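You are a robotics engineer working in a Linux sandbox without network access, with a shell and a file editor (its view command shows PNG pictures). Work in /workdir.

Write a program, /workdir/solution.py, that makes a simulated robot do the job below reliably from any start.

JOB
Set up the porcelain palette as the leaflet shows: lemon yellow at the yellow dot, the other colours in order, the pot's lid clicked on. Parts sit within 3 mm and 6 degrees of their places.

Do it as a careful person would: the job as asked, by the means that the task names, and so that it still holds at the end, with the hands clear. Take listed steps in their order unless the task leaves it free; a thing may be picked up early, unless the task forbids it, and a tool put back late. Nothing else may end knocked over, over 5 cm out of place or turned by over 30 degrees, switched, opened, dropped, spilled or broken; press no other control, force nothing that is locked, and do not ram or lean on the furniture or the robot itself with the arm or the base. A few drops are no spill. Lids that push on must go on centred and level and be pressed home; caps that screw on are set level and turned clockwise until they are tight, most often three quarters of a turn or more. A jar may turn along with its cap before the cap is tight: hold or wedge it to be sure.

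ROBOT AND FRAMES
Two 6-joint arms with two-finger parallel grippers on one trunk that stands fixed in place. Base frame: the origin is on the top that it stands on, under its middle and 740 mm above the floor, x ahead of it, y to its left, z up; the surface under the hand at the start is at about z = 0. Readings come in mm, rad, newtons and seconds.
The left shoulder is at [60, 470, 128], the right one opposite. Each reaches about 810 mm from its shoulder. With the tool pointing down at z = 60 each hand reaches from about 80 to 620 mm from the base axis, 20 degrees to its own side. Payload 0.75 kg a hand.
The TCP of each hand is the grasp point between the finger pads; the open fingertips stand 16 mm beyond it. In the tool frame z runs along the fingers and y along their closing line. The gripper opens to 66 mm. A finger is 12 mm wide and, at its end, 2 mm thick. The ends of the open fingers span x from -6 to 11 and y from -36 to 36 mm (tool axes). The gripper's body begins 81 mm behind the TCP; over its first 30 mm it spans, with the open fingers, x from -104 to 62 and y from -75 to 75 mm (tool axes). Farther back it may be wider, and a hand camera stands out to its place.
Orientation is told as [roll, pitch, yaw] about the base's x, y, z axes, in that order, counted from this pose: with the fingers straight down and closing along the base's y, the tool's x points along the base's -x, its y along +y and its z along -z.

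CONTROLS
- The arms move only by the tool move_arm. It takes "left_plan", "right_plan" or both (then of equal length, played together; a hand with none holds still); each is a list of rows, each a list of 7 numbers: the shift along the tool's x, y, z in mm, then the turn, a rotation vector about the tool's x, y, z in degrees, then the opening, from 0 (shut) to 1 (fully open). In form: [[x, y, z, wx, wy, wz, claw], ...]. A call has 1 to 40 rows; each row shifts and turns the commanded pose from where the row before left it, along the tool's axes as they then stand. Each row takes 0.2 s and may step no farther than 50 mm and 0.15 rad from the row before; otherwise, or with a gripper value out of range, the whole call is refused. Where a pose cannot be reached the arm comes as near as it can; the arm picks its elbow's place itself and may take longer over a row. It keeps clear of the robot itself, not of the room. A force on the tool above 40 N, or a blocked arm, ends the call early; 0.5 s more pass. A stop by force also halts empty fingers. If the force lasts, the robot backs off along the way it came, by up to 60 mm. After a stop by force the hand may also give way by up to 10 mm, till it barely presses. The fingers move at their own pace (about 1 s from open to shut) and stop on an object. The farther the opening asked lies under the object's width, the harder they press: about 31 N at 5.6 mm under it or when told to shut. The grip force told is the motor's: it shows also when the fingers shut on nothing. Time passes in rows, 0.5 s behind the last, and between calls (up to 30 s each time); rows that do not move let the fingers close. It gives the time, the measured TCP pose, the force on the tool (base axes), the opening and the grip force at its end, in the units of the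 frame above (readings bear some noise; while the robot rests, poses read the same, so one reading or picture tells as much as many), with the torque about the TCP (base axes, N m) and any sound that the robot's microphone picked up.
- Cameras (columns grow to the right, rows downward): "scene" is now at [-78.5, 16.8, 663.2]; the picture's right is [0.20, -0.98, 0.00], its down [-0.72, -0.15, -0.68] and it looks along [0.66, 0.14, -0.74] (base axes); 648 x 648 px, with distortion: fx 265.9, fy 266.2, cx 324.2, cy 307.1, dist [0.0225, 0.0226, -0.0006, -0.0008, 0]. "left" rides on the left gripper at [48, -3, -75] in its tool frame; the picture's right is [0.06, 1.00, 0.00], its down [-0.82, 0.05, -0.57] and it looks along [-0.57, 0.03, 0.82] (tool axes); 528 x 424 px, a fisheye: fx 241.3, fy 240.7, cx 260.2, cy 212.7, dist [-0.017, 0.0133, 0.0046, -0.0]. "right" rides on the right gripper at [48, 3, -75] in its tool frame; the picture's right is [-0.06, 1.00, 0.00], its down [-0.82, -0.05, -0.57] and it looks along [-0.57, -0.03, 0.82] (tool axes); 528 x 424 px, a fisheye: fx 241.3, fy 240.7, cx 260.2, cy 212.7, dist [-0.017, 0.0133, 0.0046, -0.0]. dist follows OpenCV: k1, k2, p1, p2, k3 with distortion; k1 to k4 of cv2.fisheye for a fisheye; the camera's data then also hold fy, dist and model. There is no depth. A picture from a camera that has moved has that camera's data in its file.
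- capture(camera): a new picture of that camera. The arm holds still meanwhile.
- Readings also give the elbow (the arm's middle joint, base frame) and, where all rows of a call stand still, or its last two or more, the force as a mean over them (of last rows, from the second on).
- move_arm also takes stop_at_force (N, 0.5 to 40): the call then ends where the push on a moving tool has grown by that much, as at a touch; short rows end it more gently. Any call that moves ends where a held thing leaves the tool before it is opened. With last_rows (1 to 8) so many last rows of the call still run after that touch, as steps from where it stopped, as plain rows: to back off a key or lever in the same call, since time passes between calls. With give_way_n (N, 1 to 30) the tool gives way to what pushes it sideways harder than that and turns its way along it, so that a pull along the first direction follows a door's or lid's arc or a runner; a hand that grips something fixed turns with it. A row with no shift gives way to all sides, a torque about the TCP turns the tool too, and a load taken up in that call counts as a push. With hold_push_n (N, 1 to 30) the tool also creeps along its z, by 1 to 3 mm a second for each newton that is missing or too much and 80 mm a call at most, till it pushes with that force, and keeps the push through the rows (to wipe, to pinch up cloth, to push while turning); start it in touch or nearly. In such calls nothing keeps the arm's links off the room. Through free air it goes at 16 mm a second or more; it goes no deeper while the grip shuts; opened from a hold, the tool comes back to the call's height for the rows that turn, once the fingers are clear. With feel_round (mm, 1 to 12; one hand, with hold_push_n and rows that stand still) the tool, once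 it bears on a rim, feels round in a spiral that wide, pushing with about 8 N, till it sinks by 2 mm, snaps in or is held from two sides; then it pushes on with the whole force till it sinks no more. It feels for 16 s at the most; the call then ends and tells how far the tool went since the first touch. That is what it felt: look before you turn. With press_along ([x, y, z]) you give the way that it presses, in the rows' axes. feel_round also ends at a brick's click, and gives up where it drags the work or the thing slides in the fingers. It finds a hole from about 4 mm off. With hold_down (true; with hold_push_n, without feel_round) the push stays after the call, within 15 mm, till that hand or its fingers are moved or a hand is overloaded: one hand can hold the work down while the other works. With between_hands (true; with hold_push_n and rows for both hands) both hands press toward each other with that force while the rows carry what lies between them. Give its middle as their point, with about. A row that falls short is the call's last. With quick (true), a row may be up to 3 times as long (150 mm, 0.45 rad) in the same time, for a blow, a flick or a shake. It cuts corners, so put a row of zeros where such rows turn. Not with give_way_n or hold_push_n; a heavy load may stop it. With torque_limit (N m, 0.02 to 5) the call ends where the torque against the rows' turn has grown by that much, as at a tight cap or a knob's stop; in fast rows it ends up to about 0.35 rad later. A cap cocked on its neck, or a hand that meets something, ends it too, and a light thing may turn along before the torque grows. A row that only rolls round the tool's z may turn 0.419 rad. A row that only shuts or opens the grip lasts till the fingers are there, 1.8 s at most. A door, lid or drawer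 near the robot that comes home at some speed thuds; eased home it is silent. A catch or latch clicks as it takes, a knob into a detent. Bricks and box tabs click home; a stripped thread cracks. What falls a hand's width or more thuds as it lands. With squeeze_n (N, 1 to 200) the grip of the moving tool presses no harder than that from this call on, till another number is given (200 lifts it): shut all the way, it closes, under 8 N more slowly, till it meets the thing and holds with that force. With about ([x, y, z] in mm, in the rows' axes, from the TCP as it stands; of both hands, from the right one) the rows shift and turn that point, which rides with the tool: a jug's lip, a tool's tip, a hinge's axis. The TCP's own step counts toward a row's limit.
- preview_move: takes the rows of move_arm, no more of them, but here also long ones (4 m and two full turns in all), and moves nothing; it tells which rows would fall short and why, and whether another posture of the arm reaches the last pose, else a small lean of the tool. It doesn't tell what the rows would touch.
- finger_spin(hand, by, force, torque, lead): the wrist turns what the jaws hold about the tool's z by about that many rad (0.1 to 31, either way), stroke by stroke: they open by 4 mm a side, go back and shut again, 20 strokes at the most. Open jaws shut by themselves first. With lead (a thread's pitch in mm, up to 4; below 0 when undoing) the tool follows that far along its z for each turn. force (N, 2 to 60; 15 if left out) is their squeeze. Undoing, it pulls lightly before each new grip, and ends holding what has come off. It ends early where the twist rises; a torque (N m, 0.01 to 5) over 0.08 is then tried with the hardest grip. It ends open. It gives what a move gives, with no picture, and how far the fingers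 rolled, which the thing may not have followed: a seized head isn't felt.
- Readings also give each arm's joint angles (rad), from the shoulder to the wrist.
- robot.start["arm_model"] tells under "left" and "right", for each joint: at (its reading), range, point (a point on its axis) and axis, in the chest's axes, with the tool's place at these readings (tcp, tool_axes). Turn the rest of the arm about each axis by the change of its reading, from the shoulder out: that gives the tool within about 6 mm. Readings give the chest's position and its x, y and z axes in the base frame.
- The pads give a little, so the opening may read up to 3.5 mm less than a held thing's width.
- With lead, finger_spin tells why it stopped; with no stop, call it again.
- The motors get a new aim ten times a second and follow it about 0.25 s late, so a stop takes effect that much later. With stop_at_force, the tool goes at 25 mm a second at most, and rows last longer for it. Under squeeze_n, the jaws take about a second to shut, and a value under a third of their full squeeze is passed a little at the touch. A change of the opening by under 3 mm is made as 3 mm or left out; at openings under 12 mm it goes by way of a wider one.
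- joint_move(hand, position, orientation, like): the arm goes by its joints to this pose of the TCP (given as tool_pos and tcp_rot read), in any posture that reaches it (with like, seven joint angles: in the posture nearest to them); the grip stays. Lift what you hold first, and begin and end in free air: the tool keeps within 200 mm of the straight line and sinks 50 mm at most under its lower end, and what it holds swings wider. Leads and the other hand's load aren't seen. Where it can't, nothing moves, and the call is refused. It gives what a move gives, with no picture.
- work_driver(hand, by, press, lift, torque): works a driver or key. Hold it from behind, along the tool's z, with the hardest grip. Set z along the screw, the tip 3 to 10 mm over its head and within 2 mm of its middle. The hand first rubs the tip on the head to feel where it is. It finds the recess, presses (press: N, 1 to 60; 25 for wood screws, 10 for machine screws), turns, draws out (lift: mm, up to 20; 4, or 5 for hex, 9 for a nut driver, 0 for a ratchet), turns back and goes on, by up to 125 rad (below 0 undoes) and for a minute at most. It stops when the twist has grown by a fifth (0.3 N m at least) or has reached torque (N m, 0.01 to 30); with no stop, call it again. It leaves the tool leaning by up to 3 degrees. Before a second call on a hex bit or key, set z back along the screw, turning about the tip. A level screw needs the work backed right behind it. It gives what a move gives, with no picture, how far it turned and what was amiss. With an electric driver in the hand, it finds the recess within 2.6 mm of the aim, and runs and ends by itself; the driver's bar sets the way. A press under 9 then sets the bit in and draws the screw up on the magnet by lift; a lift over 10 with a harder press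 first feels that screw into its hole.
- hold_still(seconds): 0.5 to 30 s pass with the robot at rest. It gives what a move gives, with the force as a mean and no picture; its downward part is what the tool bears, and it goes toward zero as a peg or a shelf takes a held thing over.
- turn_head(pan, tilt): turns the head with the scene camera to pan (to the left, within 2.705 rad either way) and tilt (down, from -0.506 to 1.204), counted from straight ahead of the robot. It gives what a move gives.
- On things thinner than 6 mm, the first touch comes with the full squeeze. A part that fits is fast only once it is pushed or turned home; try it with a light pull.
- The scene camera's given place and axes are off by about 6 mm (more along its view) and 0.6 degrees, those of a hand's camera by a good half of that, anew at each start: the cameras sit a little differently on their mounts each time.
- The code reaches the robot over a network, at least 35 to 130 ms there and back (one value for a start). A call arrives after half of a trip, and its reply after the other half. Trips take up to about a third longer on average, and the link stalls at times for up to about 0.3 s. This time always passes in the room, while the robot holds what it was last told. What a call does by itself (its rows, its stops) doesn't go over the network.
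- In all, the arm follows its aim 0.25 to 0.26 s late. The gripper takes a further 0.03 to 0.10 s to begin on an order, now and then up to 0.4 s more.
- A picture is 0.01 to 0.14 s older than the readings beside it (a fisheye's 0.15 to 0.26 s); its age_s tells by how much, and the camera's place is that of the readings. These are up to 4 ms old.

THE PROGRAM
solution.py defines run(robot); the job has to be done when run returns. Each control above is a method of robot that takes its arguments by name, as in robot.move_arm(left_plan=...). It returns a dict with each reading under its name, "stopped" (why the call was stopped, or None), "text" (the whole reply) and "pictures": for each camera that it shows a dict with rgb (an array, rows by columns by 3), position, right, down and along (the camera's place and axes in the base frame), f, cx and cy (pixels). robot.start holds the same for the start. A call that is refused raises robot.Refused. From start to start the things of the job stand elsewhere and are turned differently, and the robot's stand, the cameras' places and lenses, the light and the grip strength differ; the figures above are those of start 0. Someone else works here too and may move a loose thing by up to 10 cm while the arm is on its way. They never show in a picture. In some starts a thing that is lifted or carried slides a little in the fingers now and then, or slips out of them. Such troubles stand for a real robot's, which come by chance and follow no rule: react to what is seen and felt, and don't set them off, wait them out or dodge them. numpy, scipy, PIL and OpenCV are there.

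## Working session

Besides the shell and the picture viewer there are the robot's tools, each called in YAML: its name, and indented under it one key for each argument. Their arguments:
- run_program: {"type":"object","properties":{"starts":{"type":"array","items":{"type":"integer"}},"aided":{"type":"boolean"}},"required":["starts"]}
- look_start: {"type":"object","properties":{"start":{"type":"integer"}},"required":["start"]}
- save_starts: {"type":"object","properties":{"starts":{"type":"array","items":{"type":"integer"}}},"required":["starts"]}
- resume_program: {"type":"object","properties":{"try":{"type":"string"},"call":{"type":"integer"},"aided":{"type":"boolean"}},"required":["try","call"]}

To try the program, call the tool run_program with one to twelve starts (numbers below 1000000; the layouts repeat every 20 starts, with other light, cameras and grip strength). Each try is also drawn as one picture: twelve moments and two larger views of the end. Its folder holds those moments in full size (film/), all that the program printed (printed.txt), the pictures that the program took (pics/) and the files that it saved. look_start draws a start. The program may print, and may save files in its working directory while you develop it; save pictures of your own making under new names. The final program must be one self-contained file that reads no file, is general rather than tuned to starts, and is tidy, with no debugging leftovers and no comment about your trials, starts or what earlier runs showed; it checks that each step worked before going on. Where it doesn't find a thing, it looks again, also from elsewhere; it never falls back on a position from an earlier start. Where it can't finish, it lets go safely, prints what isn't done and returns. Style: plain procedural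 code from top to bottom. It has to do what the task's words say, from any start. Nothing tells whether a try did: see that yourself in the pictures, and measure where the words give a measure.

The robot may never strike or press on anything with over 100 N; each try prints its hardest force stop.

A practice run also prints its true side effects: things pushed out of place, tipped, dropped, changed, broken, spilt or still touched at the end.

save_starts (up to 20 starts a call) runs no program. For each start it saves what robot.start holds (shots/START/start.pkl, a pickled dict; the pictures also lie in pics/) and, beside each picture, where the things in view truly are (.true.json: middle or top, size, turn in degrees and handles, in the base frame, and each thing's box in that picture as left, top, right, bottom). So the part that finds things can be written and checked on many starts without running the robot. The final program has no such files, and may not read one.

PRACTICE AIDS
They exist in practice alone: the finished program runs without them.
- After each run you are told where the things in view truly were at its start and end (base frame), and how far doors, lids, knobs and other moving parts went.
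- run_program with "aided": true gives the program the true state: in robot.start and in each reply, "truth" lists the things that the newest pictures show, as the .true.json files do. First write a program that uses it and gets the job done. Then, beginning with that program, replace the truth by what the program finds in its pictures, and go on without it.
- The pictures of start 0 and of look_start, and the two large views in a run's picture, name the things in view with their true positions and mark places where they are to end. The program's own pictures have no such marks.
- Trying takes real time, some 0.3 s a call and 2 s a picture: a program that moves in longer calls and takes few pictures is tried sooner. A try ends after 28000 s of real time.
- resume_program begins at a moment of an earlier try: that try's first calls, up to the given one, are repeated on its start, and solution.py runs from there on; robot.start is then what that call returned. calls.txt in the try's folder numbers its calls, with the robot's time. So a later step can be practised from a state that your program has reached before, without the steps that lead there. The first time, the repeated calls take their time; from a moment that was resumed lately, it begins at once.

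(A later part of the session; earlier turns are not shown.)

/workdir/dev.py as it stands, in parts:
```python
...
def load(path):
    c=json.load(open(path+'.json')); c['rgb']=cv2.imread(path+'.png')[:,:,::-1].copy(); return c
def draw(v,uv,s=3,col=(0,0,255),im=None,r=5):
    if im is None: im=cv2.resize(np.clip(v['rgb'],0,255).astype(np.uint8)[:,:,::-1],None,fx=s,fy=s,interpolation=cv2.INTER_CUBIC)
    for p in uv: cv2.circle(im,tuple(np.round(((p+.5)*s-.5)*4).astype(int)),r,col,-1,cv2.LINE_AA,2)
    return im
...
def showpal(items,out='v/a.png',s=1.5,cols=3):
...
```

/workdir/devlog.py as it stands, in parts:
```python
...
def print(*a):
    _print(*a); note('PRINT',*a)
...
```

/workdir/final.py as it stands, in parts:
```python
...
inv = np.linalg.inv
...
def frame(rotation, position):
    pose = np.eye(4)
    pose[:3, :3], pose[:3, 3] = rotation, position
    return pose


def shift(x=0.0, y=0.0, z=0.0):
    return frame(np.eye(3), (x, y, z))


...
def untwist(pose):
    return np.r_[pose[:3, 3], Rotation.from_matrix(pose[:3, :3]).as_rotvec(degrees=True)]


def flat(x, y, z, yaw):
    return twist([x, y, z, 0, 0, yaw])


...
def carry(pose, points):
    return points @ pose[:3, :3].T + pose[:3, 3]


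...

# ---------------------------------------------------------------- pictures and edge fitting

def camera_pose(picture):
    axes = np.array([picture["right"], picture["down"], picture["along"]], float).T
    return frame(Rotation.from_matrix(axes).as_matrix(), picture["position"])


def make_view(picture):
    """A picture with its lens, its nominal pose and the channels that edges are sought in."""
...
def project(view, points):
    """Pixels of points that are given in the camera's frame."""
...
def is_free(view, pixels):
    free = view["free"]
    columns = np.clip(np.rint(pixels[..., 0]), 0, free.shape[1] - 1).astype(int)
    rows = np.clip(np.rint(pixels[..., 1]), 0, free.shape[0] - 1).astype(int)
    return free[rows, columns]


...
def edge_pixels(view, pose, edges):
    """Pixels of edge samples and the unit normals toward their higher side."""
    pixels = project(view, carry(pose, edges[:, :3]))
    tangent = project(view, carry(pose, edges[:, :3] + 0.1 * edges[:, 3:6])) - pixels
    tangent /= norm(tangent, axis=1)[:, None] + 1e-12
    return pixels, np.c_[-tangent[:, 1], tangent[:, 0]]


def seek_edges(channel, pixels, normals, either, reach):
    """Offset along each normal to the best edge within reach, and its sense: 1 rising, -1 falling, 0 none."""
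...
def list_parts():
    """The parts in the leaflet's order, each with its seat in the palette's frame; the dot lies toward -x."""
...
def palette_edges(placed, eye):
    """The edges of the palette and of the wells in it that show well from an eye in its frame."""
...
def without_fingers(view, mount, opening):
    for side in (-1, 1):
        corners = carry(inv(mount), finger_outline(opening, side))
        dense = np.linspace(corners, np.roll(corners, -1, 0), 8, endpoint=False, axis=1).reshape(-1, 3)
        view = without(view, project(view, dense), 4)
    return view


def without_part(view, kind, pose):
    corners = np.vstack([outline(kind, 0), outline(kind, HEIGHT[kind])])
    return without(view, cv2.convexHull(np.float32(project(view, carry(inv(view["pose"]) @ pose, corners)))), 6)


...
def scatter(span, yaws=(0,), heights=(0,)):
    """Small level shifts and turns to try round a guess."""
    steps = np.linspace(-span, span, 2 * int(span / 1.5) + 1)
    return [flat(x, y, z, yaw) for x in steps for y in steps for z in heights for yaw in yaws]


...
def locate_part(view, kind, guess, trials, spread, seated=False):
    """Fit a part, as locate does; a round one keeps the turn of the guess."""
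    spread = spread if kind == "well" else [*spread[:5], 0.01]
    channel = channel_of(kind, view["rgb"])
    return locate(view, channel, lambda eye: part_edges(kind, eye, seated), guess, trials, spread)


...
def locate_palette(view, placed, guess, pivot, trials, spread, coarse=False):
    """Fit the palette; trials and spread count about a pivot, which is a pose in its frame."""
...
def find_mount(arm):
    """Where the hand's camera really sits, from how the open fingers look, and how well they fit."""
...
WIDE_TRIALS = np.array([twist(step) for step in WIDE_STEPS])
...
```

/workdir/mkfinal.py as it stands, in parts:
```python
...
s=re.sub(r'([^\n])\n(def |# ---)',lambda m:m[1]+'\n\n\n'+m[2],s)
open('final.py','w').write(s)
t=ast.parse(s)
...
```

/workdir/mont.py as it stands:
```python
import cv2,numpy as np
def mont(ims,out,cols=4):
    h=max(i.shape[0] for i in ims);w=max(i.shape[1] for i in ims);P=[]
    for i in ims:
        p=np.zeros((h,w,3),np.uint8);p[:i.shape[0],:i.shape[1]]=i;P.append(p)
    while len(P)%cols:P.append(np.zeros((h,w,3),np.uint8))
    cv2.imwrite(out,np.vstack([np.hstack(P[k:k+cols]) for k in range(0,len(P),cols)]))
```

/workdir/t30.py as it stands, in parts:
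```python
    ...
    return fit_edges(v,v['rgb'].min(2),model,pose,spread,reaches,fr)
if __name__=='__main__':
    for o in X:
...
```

```bash
cd /workdir && ls runs/033_start45/pics | grep png | sort -n | awk -F_ '{printf "%s_%s ", $1, substr($2,1,1)}' | cut -c700-; echo;  ls runs/033_start41/pics | grep png | sort -n | awk -F_ '{printf "%s_%s ", $1, substr($2,1,1)}' | cut -c700-; cat > t70.py <<'E'
from dev import *
showpal([('025_start4',144),('025_start4',145),('025_start4',152),('025_start4',154)],s=1.6,cols=2)
E
python t70.py
```

```text
_r 485_r 489_r 493_s 497_l 501_l 505_l 507_l 509_l 514_l 518_l 522_l 526_l 530_s 534_r 538_r 542_r 544_r 546_r 549_r 551_r 554_r 559_r 563_s 567_l 571_l 575_l 577_l 579_l 581_l 594_s 598_l 602_l 606_l 609_l 611_l 614_l 617_l 620_l 634_s 638_l 642_l 646_l 649_l 651_l 656_l 659_l 663_l 668_s 672_l 676_l 680_l 683_l 685_l 687_l 690_l 696_l 701_l 705_l 709_s 713_r 717_r 721_r 723_r 725_r 728_r 730_r 734_r 738_r 742_s 746_r 750_r 754_r 757_r 759_r 764_r 768_r 771_r 775_r 780_s 784_l 788_l 793_l 795_l 797_l 802_l 804_l 807_l 811_l 815_s 819_r 823_r 827_r 829_r 831_r 836_r 838_r 842_r 846_r 851_r 

_r 489_r 494_r 496_r 498_r 500_r 504_r 508_r 512_r 516_s 520_r 524_r 528_r 530_r 532_r 534_r 540_r 542_r 545_r 549_r 553_s 557_l 561_l 565_l 567_l 569_l 571_l 579_l 585_l 594_l 607_s 611_l 615_l 619_l 621_l 623_l 625_l 635_l 641_l 646_l 652_l 657_l 661_s 665_l 669_l 673_l 676_l 678_l 680_l 685_l 689_l 694_s 698_r 702_r 706_r 708_r 710_r 712_r 714_r 718_r 722_r 726_s 730_r 734_r 738_r 740_r 742_r 744_r 748_r 752_r 756_r 760_s 764_l 768_l 772_l 774_l 776_l 780_l 785_l 789_l 793_s 797_r 801_r 805_r 807_r 809_r 812_r 814_r 819_r 823_r 828_r 
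```

View /workdir/v/a.png

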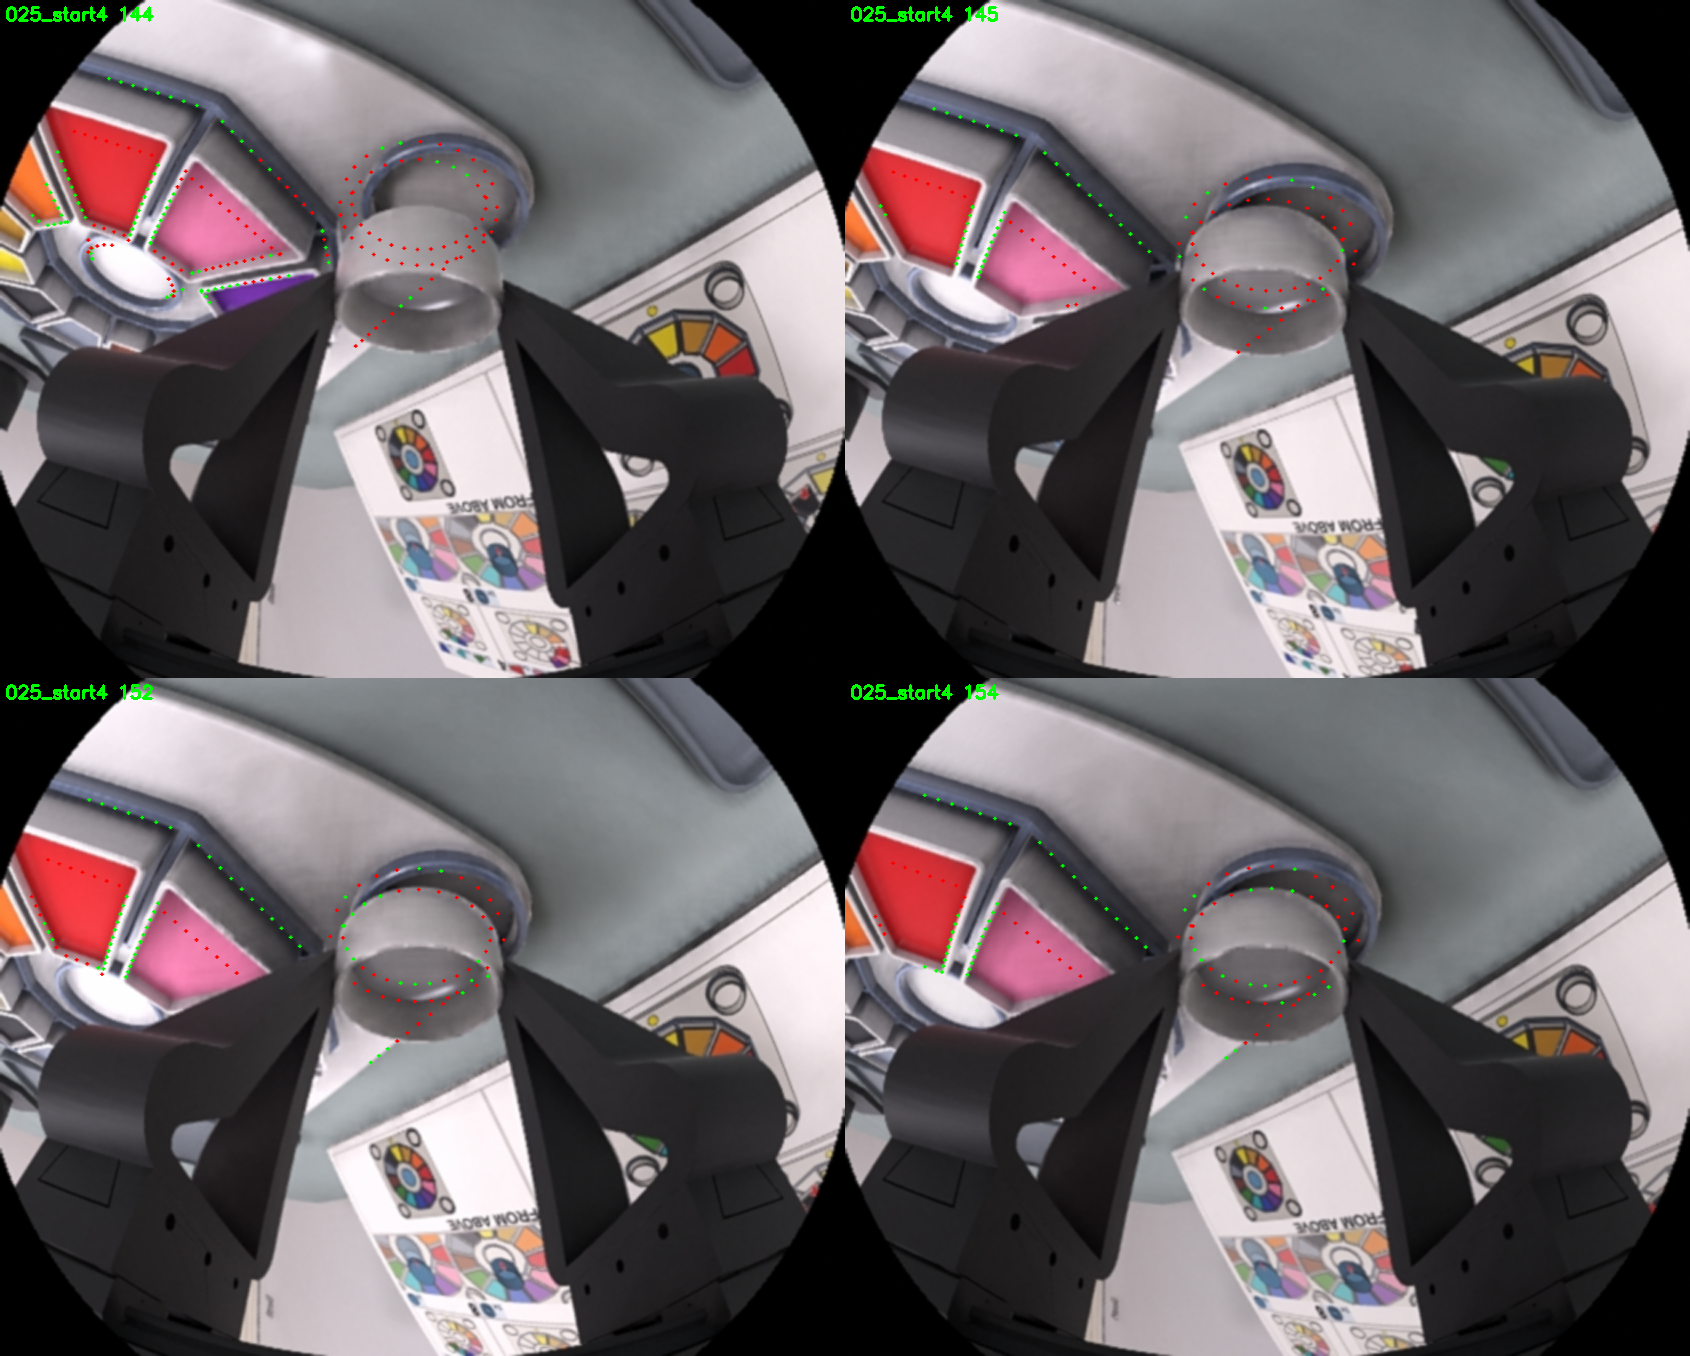

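```bash
cd /workdir && cat > t71.py <<'E'
from dev import *
exec(open('final.py').read())
def nominal(name):
    s=1 if name=='left' else -1
    R=np.array([[0.06*s,1,0],[-0.82,0.05*s,-0.57],[-0.57,0.03*s,0.82]]).T
    return frame(Rotation.from_matrix(R).as_matrix(),(48,-3*s,-75))
class Rb:
    def __init__(s,p): s.p=p
    def capture(s,camera): return {'pictures':{camera:s.p}}
def get(d,n):
    f=glob.glob(f'{d}/pics/{n:03d}_*.png')[0]; return load(f[:-4]),f.split('_')[-1][:-4]
play=lambda *a,**k:None
_M={}
def hv(d,n,width):
    p,name=get(d,n);N=nominal(name)
    if (d,name) not in _M:
        f=sorted(glob.glob(f'{d}/pics/0[01][0-9]_{name}.png'))[1];c=load(f[:-4])
        _M[d,name]=find_mount(dict(robot=Rb(c),name=name,width=66.,read=camera_pose(c)@inv(N)))[0]
    M=_M[d,name];read=camera_pose(p)@inv(N)
    return without_fingers(dict(make_view(p),pose=read@M,read=read),M,width)
def over(v,pal,placed,label='',s=1.5):
    T=inv(v['pose'])@pal;E=palette_edges(placed,inv(T)[:3,3])
    uv,n=edge_pixels(v,T,E);d,ok=seek_edges(v['rgb'].min(2),uv,n,E[:,6],2);ok=(ok!=0)&(abs(d)<.9);fr=is_free(v,uv)
    im=draw(v,uv[ok&fr],s,(0,255,0),r=6);im=draw(v,uv[~ok&fr],s,(0,0,255),im,r=6);cv2.putText(im,label,(5,20),0,.6,(0,255,255),2);return im[:int(300*s)]
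if __name__=='__main__':
    ims=[]
    for d,pal,ns in (('runs/033_start45',flat(344,-28,0,-3),(577,579,581,609)),('runs/033_start41',flat(323,-117,0,-5),(567,569,571,579)),('runs/033_start44',flat(330,-126,0,0),(607,609,614,620))):
        P=list_parts();placed=P[:12];part=P[12];first=True
        for n in ns:
            v=hv(d,n,42.8);cup=v['read']@shift(3,0,12.3);cup=shift(*cup[:3,3]-(0,0,13.5))
            v=without_part(v,'cup',cup);pv=shift(*part['seat'][:3,3])
            a=locate_palette(v,placed,pal,pv,scatter(3),[2,2,2,1,1,1]);b=locate_palette(v,placed,pal,pv,WIDE_TRIALS,[5,5,5,3,3,3],True)
            print(d,n,[(untwist(inv(pal@pv)@x[0]@pv).round(1),x[1],round(x[2],2)) for x in (a,b)])
            pal=max(a,b,key=lambda x:x[1])[0];ims.append(over(v,pal,placed,f'{d[5:]} {n}',1.2))
    mont([ims[4*j+i] for i in range(4) for j in range(3)],'v/a.png',3)
E
python t71.py
```

```text
runs/033_start45 577 [(array([-2.2, -5.7,  3.8, -1.6, -1. ,  0.1]), 220, 0.71), (array([-2. , -5.8,  4.3, -1.4, -1.2,  0. ]), 224, 0.72)]
runs/033_start45 579 [(array([-0.2,  0.7, -0.3, -0.2,  0.3,  0.1]), 184, 0.63), (array([-0.2,  0.7, -0.4, -0.3,  0.4,  0.1]), 184, 0.63)]
runs/033_start45 581 [(array([ 0.2,  0.5, -0.3,  0. ,  0.1, -0. ]), 123, 0.44), (array([ 0.2,  0.5, -0.3, -0. ,  0.2, -0. ]), 123, 0.44)]
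runs/033_start45 609 [(array([ 0.7, -1.1,  0.6,  0.2, -0.3, -0. ]), 202, 0.69), (array([ 0.7, -1. ,  0.7,  0.2, -0.3, -0. ]), 201, 0.69)]
runs/033_start41 567 [(array([-0.3,  2.7,  2. , -0.5,  1.5,  2.4]), 174, 0.81), (array([-0.3,  2.8,  2.1, -0.5,  1.5,  2.5]), 178, 0.83)]
runs/033_start41 569 [(array([ 0.3,  0.1,  0.3, -0. , -0.1,  0.1]), 111, 0.74), (array([ 0.3,  0.2,  0.4, -0.1, -0.2,  0.1]), 108, 0.72)]
runs/033_start41 571 [(array([ 0.2, -0.1,  0.1, -0.2,  0.1, -0.2]), 65, 0.79), (array([ 0.6, -0.7, -0.7, -1.8,  1.2, -0.9]), 66, 0.8)]
runs/033_start41 579 [(array([ 0. , -0.3, -0.1,  0.6, -0.2, -0. ]), 51, 0.86), (array([-0.1,  0.4,  0.8,  1.4, -1. ,  0.6]), 48, 0.84)]
runs/033_start44 607 [(array([ 2.3, -1. ,  1.8,  0. ,  0.5, -1. ]), 136, 0.81), (array([ 2.4, -0.8,  2.1, -0. ,  0.4, -1. ]), 133, 0.79)]
runs/033_start44 609 [(array([ 0.4,  0.1,  0.4, -0.1,  0.1, -0.2]), 110, 0.81), (array([ 0.4, -0.1,  0.3, -0.4,  0.2, -0.2]), 113, 0.82)]
runs/033_start44 614 [(array([-0. ,  0.3, -0.2,  0. ,  0. , -0.1]), 47, 0.96), (array([ 0.3,  2.5,  0.9, -2.5, -0.1,  1. ]), 51, 0.86)]
runs/033_start44 620 [(array([-0. , -1.9, -0.4,  1.6, -0.1, -0.9]), 61, 0.97), (array([-0.2, -2.3, -0.8,  2.2,  0.2, -1.2]), 61, 0.95)]
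```

View /workdir/v/a.png

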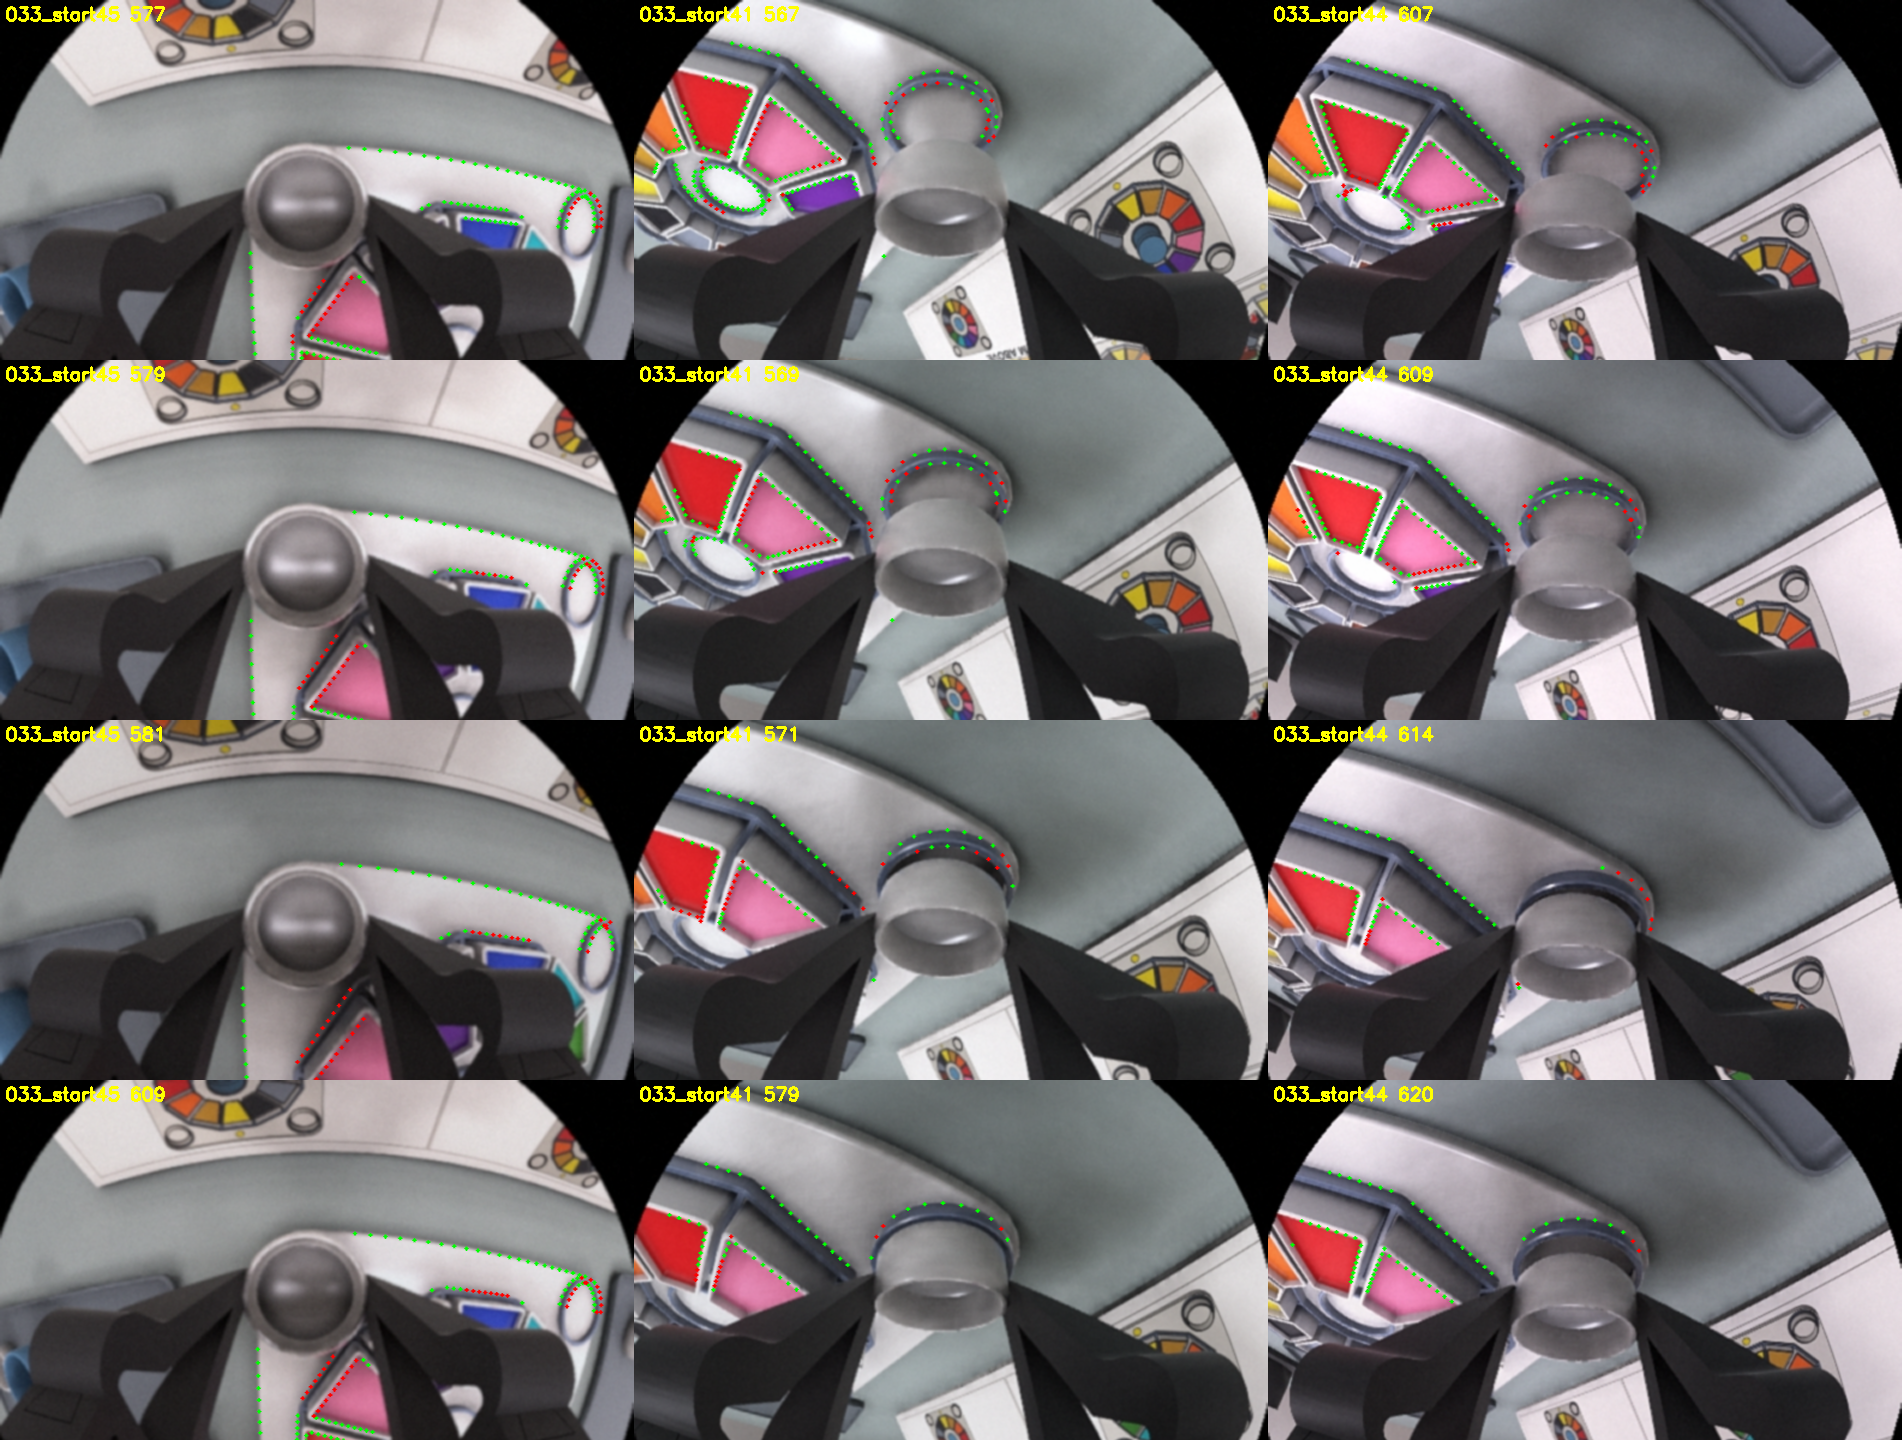

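```bash
cd /workdir && sed -i 's/return im\[:int(300\*s)\]/return im/' t71.py && cat > t72.py <<'E'
from t71 import *
ims=[]
for d,pal,ns,show_ in (('runs/033_start45',flat(344,-28,0,-3),(577,579,581,609,611,614,617,620),(581,617,620)),('runs/033_start41',flat(323,-117,0,-5),(567,569,571,579,585,594),(585,594)),('runs/033_start44',flat(330,-126,0,0),(607,609,614,620,629,636,638,647,653,655,665),(665,))):
    P=list_parts();placed=P[:12];part=P[12]
    for n in ns:
        v=hv(d,n,42.8);cup=v['read']@shift(3,0,12.3);cup=shift(*cup[:3,3]-(0,0,13.5))
        c,h,s=locate_part(v,'cup',cup,scatter(4.5,heights=(-4,0,4)),[2]*6)
        v=without_part(v,'cup',c);pv=shift(*part['seat'][:3,3])
        a=locate_palette(v,placed,pal,pv,scatter(3),[2,2,2,1,1,1]);b=locate_palette(v,placed,pal,pv,WIDE_TRIALS,[5,5,5,3,3,3],True)
        print(d,n,[(untwist(inv(pal@pv)@x[0]@pv).round(1),x[1],round(x[2],2)) for x in (a,b)],untwist(inv(a[0]@part['seat'])@c).round(1),round(s,2))
        pal=a[0] if n!=ns[0] else b[0]
        if n in show_: ims.append(over(v,pal,placed,f'{d[5:]} {n}',1.2))
mont(ims,'v/a.png',3)
E
python t72.py
```

```text
runs/033_start45 577 [(array([-2.2, -5.7,  3.8, -1.5, -1. ,  0.1]), 220, 0.71), (array([-2. , -5.9,  4.5, -1.4, -1.2,  0. ]), 223, 0.72)] [ 0.  -2.7 29.   1.7  1.3  2.9] 0.73
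runs/033_start45 579 [(array([-0.2,  0.7, -0.3, -0.2,  0.4,  0.1]), 183, 0.62), (array([-0.2,  0.7, -0.2, -0.2,  0.4,  0.1]), 183, 0.62)] [ 1.1  0.4 22.6  1.7  1.   2.9] 0.74
runs/033_start45 581 [(array([ 0.2,  0.5, -0.4, -0. ,  0.1, -0. ]), 122, 0.44), (array([ 0.2,  0.5, -0.5, -0.1,  0.2, -0. ]), 123, 0.44)] [-0.4 -0.2  9.6  1.6  1.2  2.9] 0.75
runs/033_start45 609 [(array([ 0.7, -1. ,  0.6,  0.1, -0.3, -0. ]), 201, 0.69), (array([ 0.7, -1. ,  0.7,  0.2, -0.3, -0. ]), 199, 0.68)] [-0.1  0.  36.   1.3  0.7  2.9] 0.66
runs/033_start45 611 [(array([-0.2,  0.2,  0.2, -0. ,  0.1, -0. ]), 183, 0.63), (array([-0.1,  0.2,  0.4,  0.1,  0. , -0. ]), 184, 0.63)] [-0.1 -0.4 26.8  1.3  1.2  3. ] 0.71
runs/033_start45 614 [(array([-0.2,  0.9, -0.8, -0.2,  0.5,  0. ]), 133, 0.47), (array([-0.3,  1. , -1.2, -0.3,  0.7,  0.1]), 133, 0.47)] [ 0.1 -0.7 10.6  1.5  0.8  2.9] 0.66
runs/033_start45 617 [(array([ 0.1, -0.4, -0.3, -0.1,  0.1, -0. ]), 117, 0.43), (array([ 0.1, -0.4,  0.4,  0.1, -0.2, -0. ]), 127, 0.47)] [-0.5  0.4  8.8  1.4  0.6  2.9] 0.71
runs/033_start45 620 [(array([-0.4,  0.6, -0.8, -0.3,  0.2,  0.1]), 97, 0.42), (array([-0.4,  0.7, -1.5, -0.5,  0.5,  0.1]), 108, 0.47)] [-0.1  0.6 -2.4  2.3 -0.   2.9] 0.73
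runs/033_start41 567 [(array([-0.3,  2.7,  2. , -0.5,  1.4,  2.4]), 174, 0.81), (array([-0.3,  2.8,  2.1, -0.5,  1.5,  2.5]), 176, 0.82)] [ 1.9 -0.4 39.1  0.5 -1.7  2.6] 0.75
runs/033_start41 569 [(array([ 0.3,  0.2,  0.3, -0. , -0.1,  0.1]), 109, 0.73), (array([ 0.3,  0.2,  0.3, -0. , -0.1,  0.1]), 111, 0.74)] [-0.1 -0.  24.8  0.5 -0.3  2.4] 0.8
runs/033_start41 571 [(array([ 0.2, -0.2, -0. , -0.2,  0.1, -0.2]), 64, 0.78), (array([ 0.6, -0.6, -0.6, -1.6,  1.2, -0.9]), 67, 0.81)] [-0.4 -0.9  9.   0.5 -0.3  2.7] 0.73
runs/033_start41 579 [(array([ 0.2,  0. ,  0.2,  0. , -0.1,  0. ]), 48, 0.84), (array([ 0.2, -0. ,  0.2, -0.1, -0. , -0. ]), 49, 0.84)] [-0.2  0.9  1.4  7.3  4.5  2.7] 0.78
runs/033_start41 585 [(array([-0.1, -0. , -0. , -0.1,  0.1, -0. ]), 52, 0.73), (array([-0.1, -0.2, -0.2, -0.3,  0.3, -0.2]), 53, 0.76)] [ 0.3  0.5 10.9  0.8  0.3  2.6] 0.78
runs/033_start41 594 [(array([-0.1,  0.3, -0. ,  0.2,  0. ,  0. ]), 29, 0.88), (array([ 0. , -0.3, -0.7,  0. ,  0.9, -0.8]), 30, 0.86)] [ 4.7  4.7  3.9  1.4 -0.4  2.6] 0.67
runs/033_start44 607 [(array([ 2.2, -1.4,  1.2,  0. ,  0.8, -1.1]), 136, 0.78), (array([ 2.4, -0.8,  2.1, -0. ,  0.5, -1. ]), 134, 0.77)] [-10.3  -1.3  31.2  -0.5  -0.    1.1] 0.67
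runs/033_start44 609 [(array([ 0.4,  0.1,  0.4, -0.2,  0.1, -0.1]), 113, 0.79), (array([ 0.4,  0.2,  0.5, -0.3,  0. , -0.1]), 116, 0.81)] [-1.  -0.8 25.3 -0.6  0.5  1.1] 0.6
runs/033_start44 614 [(array([ 0.1, -0. , -0.3, -0.1,  0.1, -0.2]), 52, 0.91), (array([ 0.2, -0.2, -0.6, -0.5,  0.5, -0.6]), 56, 0.95)] [-1.9 -1.1  6.5 -0.2  0.9  1.4] 0.66
runs/033_start44 620 [(array([ 0.1, -0.2, -0.1, -0.3,  0.2, -0.1]), 69, 0.88), (array([ 0.1, -0.2, -0.1, -0.4,  0.2, -0.1]), 70, 0.89)] [-0.3 -0.7 12.2 -0.5  0.3  1.5] 0.66
runs/033_start44 629 [(array([-0. ,  0.3, -0.2, -0. , -0.1, -0. ]), 45, 0.92), (array([ 0. ,  0.1, -0.5, -0.3,  0.2, -0.3]), 45, 0.92)] [ 1.8 -0.3  2.7  1.5 -0.5  1.5] 0.71
runs/033_start44 636 [(array([-0.1, -0.1,  0.3, -0.2,  0.1,  0. ]), 66, 0.88), (array([-0.1, -0. ,  0.3, -0.2,  0. ,  0.1]), 67, 0.89)] [-1.6 -1.4 11.4  0.5  1.4  1.5] 0.68
runs/033_start44 638 [(array([ 0.1, -0.2, -0.2,  0. ,  0.1, -0.1]), 59, 0.91), (array([ 0.1, -0.4, -0.4, -0.1,  0.3, -0.3]), 60, 0.91)] [-0.1  0.5  8.9  1.5 -0.1  1.6] 0.65
runs/033_start44 647 [(array([-0. ,  0.4,  0. , -0. , -0.1,  0.1]), 45, 0.94), (array([-0. ,  0.4,  0.1, -0. , -0.2,  0.2]), 45, 0.92)] [-1.2  0.2  3.3  3.5  3.1  1.5] 0.72
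runs/033_start44 653 [(array([ 0.5,  0.3,  0.2,  0. , -0. , -0. ]), 53, 0.84), (array([ 0.5,  0.5,  0.4,  0.2, -0.2,  0.2]), 52, 0.84)] [-0.2 -0.1  9.9  0.6 -0.2  1.5] 0.74
runs/033_start44 655 [(array([-0.3,  0.2, -0.2,  0. ,  0. ,  0. ]), 50, 0.78), (array([-0.3,  0.3, -0. ,  0.1, -0.1,  0.2]), 49, 0.78)] [ 1.4  0.2  9.7  0.7 -0.5  1.4] 0.74
runs/033_start44 665 [(array([ 0.1, -0.2, -0.2,  0. , -0. ,  0.1]), 27, 0.93), (array([ 0.2, -1.4, -1.4, -0.4,  1.1, -1.1]), 32, 0.94)] [1.3 2.4 5.5 1.2 0.  1.4] 0.75
```

View /workdir/v/a.png

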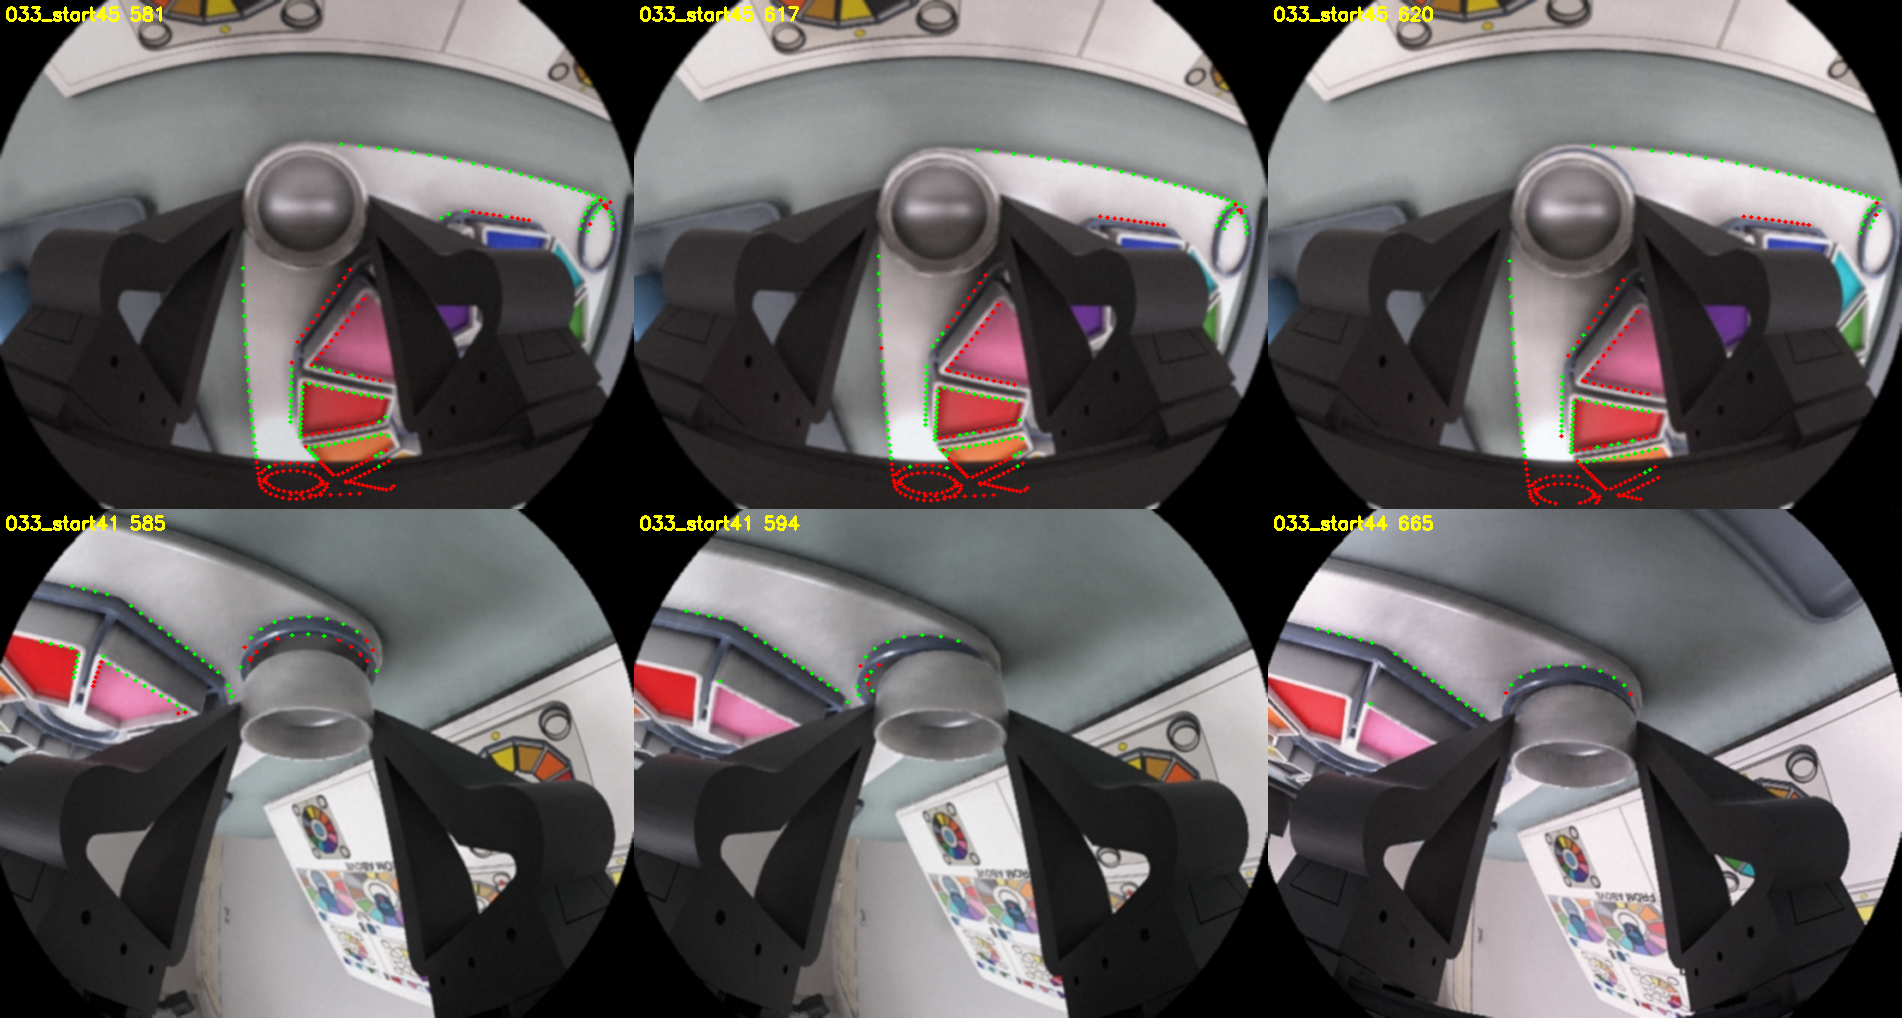

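```bash
cd /workdir && ls shots | tr '\n' ' '; cat > t73.py <<'E'
from t71 import *
ims=[]
for d in ['runs/033_start4%d'%k for k in range(1,7)]:
  for name in ('left','right'):
    f=sorted(glob.glob(f'{d}/pics/0[01][0-9]_{name}.png'))[1];c=load(f[:-4]);N=nominal(name)
    M,sh=find_mount(dict(robot=Rb(c),name=name,width=66.,read=camera_pose(c)@inv(N)))
    v=make_view(c);v['rgb']=255*(v['rgb']/255)**.6
    im=None
    for (x,z),col in (((-19,-57),(0,255,0)),((-19,-62),(0,0,255)),((-19,-67),(255,0,0))):
        im=draw(v,project(v,carry(inv(M),np.linspace((x,-90,z),(x,90,z),40))),1,col,im,r=5)
    cv2.putText(im,f'{d[-2:]} {name} {sh:.2f}',(5,220),0,.6,(0,255,255),2);ims.append(im[200:]);print(d,name,M[:3,3],untwist(inv(N)@M),c['f'],c['cx'],c['cy'])
mont(ims,'v/a.png',3)
E
python t73.py
```

```text
0 1 10 11 12 13 14 15 16 17 18 19 2 20 21 22 23 24 25 26 27 28 29 3 30 31 32 33 34 35 36 37 38 39 4 5 6 7 8 9 runs/033_start41 left [ 46.22  -0.53 -73.76] [ 2.37  0.88  2.11 -0.1   0.07 -0.06] 241.3 260.2 212.7
runs/033_start41 right [ 46.14   3.71 -75.73] [ 0.82  1.91  0.44 -0.09  0.13  0.28] 241.3 260.2 212.7
runs/033_start42 left [ 46.25  -2.81 -77.6 ] [ 0.08  2.92 -1.13 -0.13 -0.03 -0.2 ] 241.3 260.2 212.7
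runs/033_start42 right [ 47.64   4.01 -79.5 ] [ 1.04  2.81 -3.53 -0.05  0.16  0.  ] 241.3 260.2 212.7
runs/033_start43 left [ 47.8   -4.32 -76.54] [-1.33  0.97 -1.19 -0.08 -0.09 -0.23] 241.3 260.2 212.7
runs/033_start43 right [ 52.35   2.96 -77.86] [-0.29 -1.93 -4.82  0.06  0.05  0.04] 241.3 260.2 212.7
runs/033_start44 left [ 52.25  -0.54 -77.24] [ 2.7  -2.08 -4.18  0.04  0.03 -0.09] 241.3 260.2 212.7
runs/033_start44 right [ 47.99   1.81 -75.3 ] [-1.19  0.24 -0.2  -0.01  0.1   0.3 ] 241.3 260.2 212.7
runs/033_start45 left [ 48.2   -0.11 -82.76] [ 2.88  4.4  -6.39 -0.05  0.07  0.11] 241.3 260.2 212.7
runs/033_start45 right [ 42.23  -0.62 -69.65] [-3.29  1.86  7.8  -0.12 -0.05 -0.  ] 241.3 260.2 212.7
runs/033_start46 left [ 51.04  -3.46 -80.5 ] [-0.29  0.63 -6.26 -0.07 -0.11 -0.05] 241.3 260.2 212.7
runs/033_start46 right [ 49.35   4.94 -83.35] [ 1.87  3.56 -7.69 -0.05  0.14  0.33] 241.3 260.2 212.7
```

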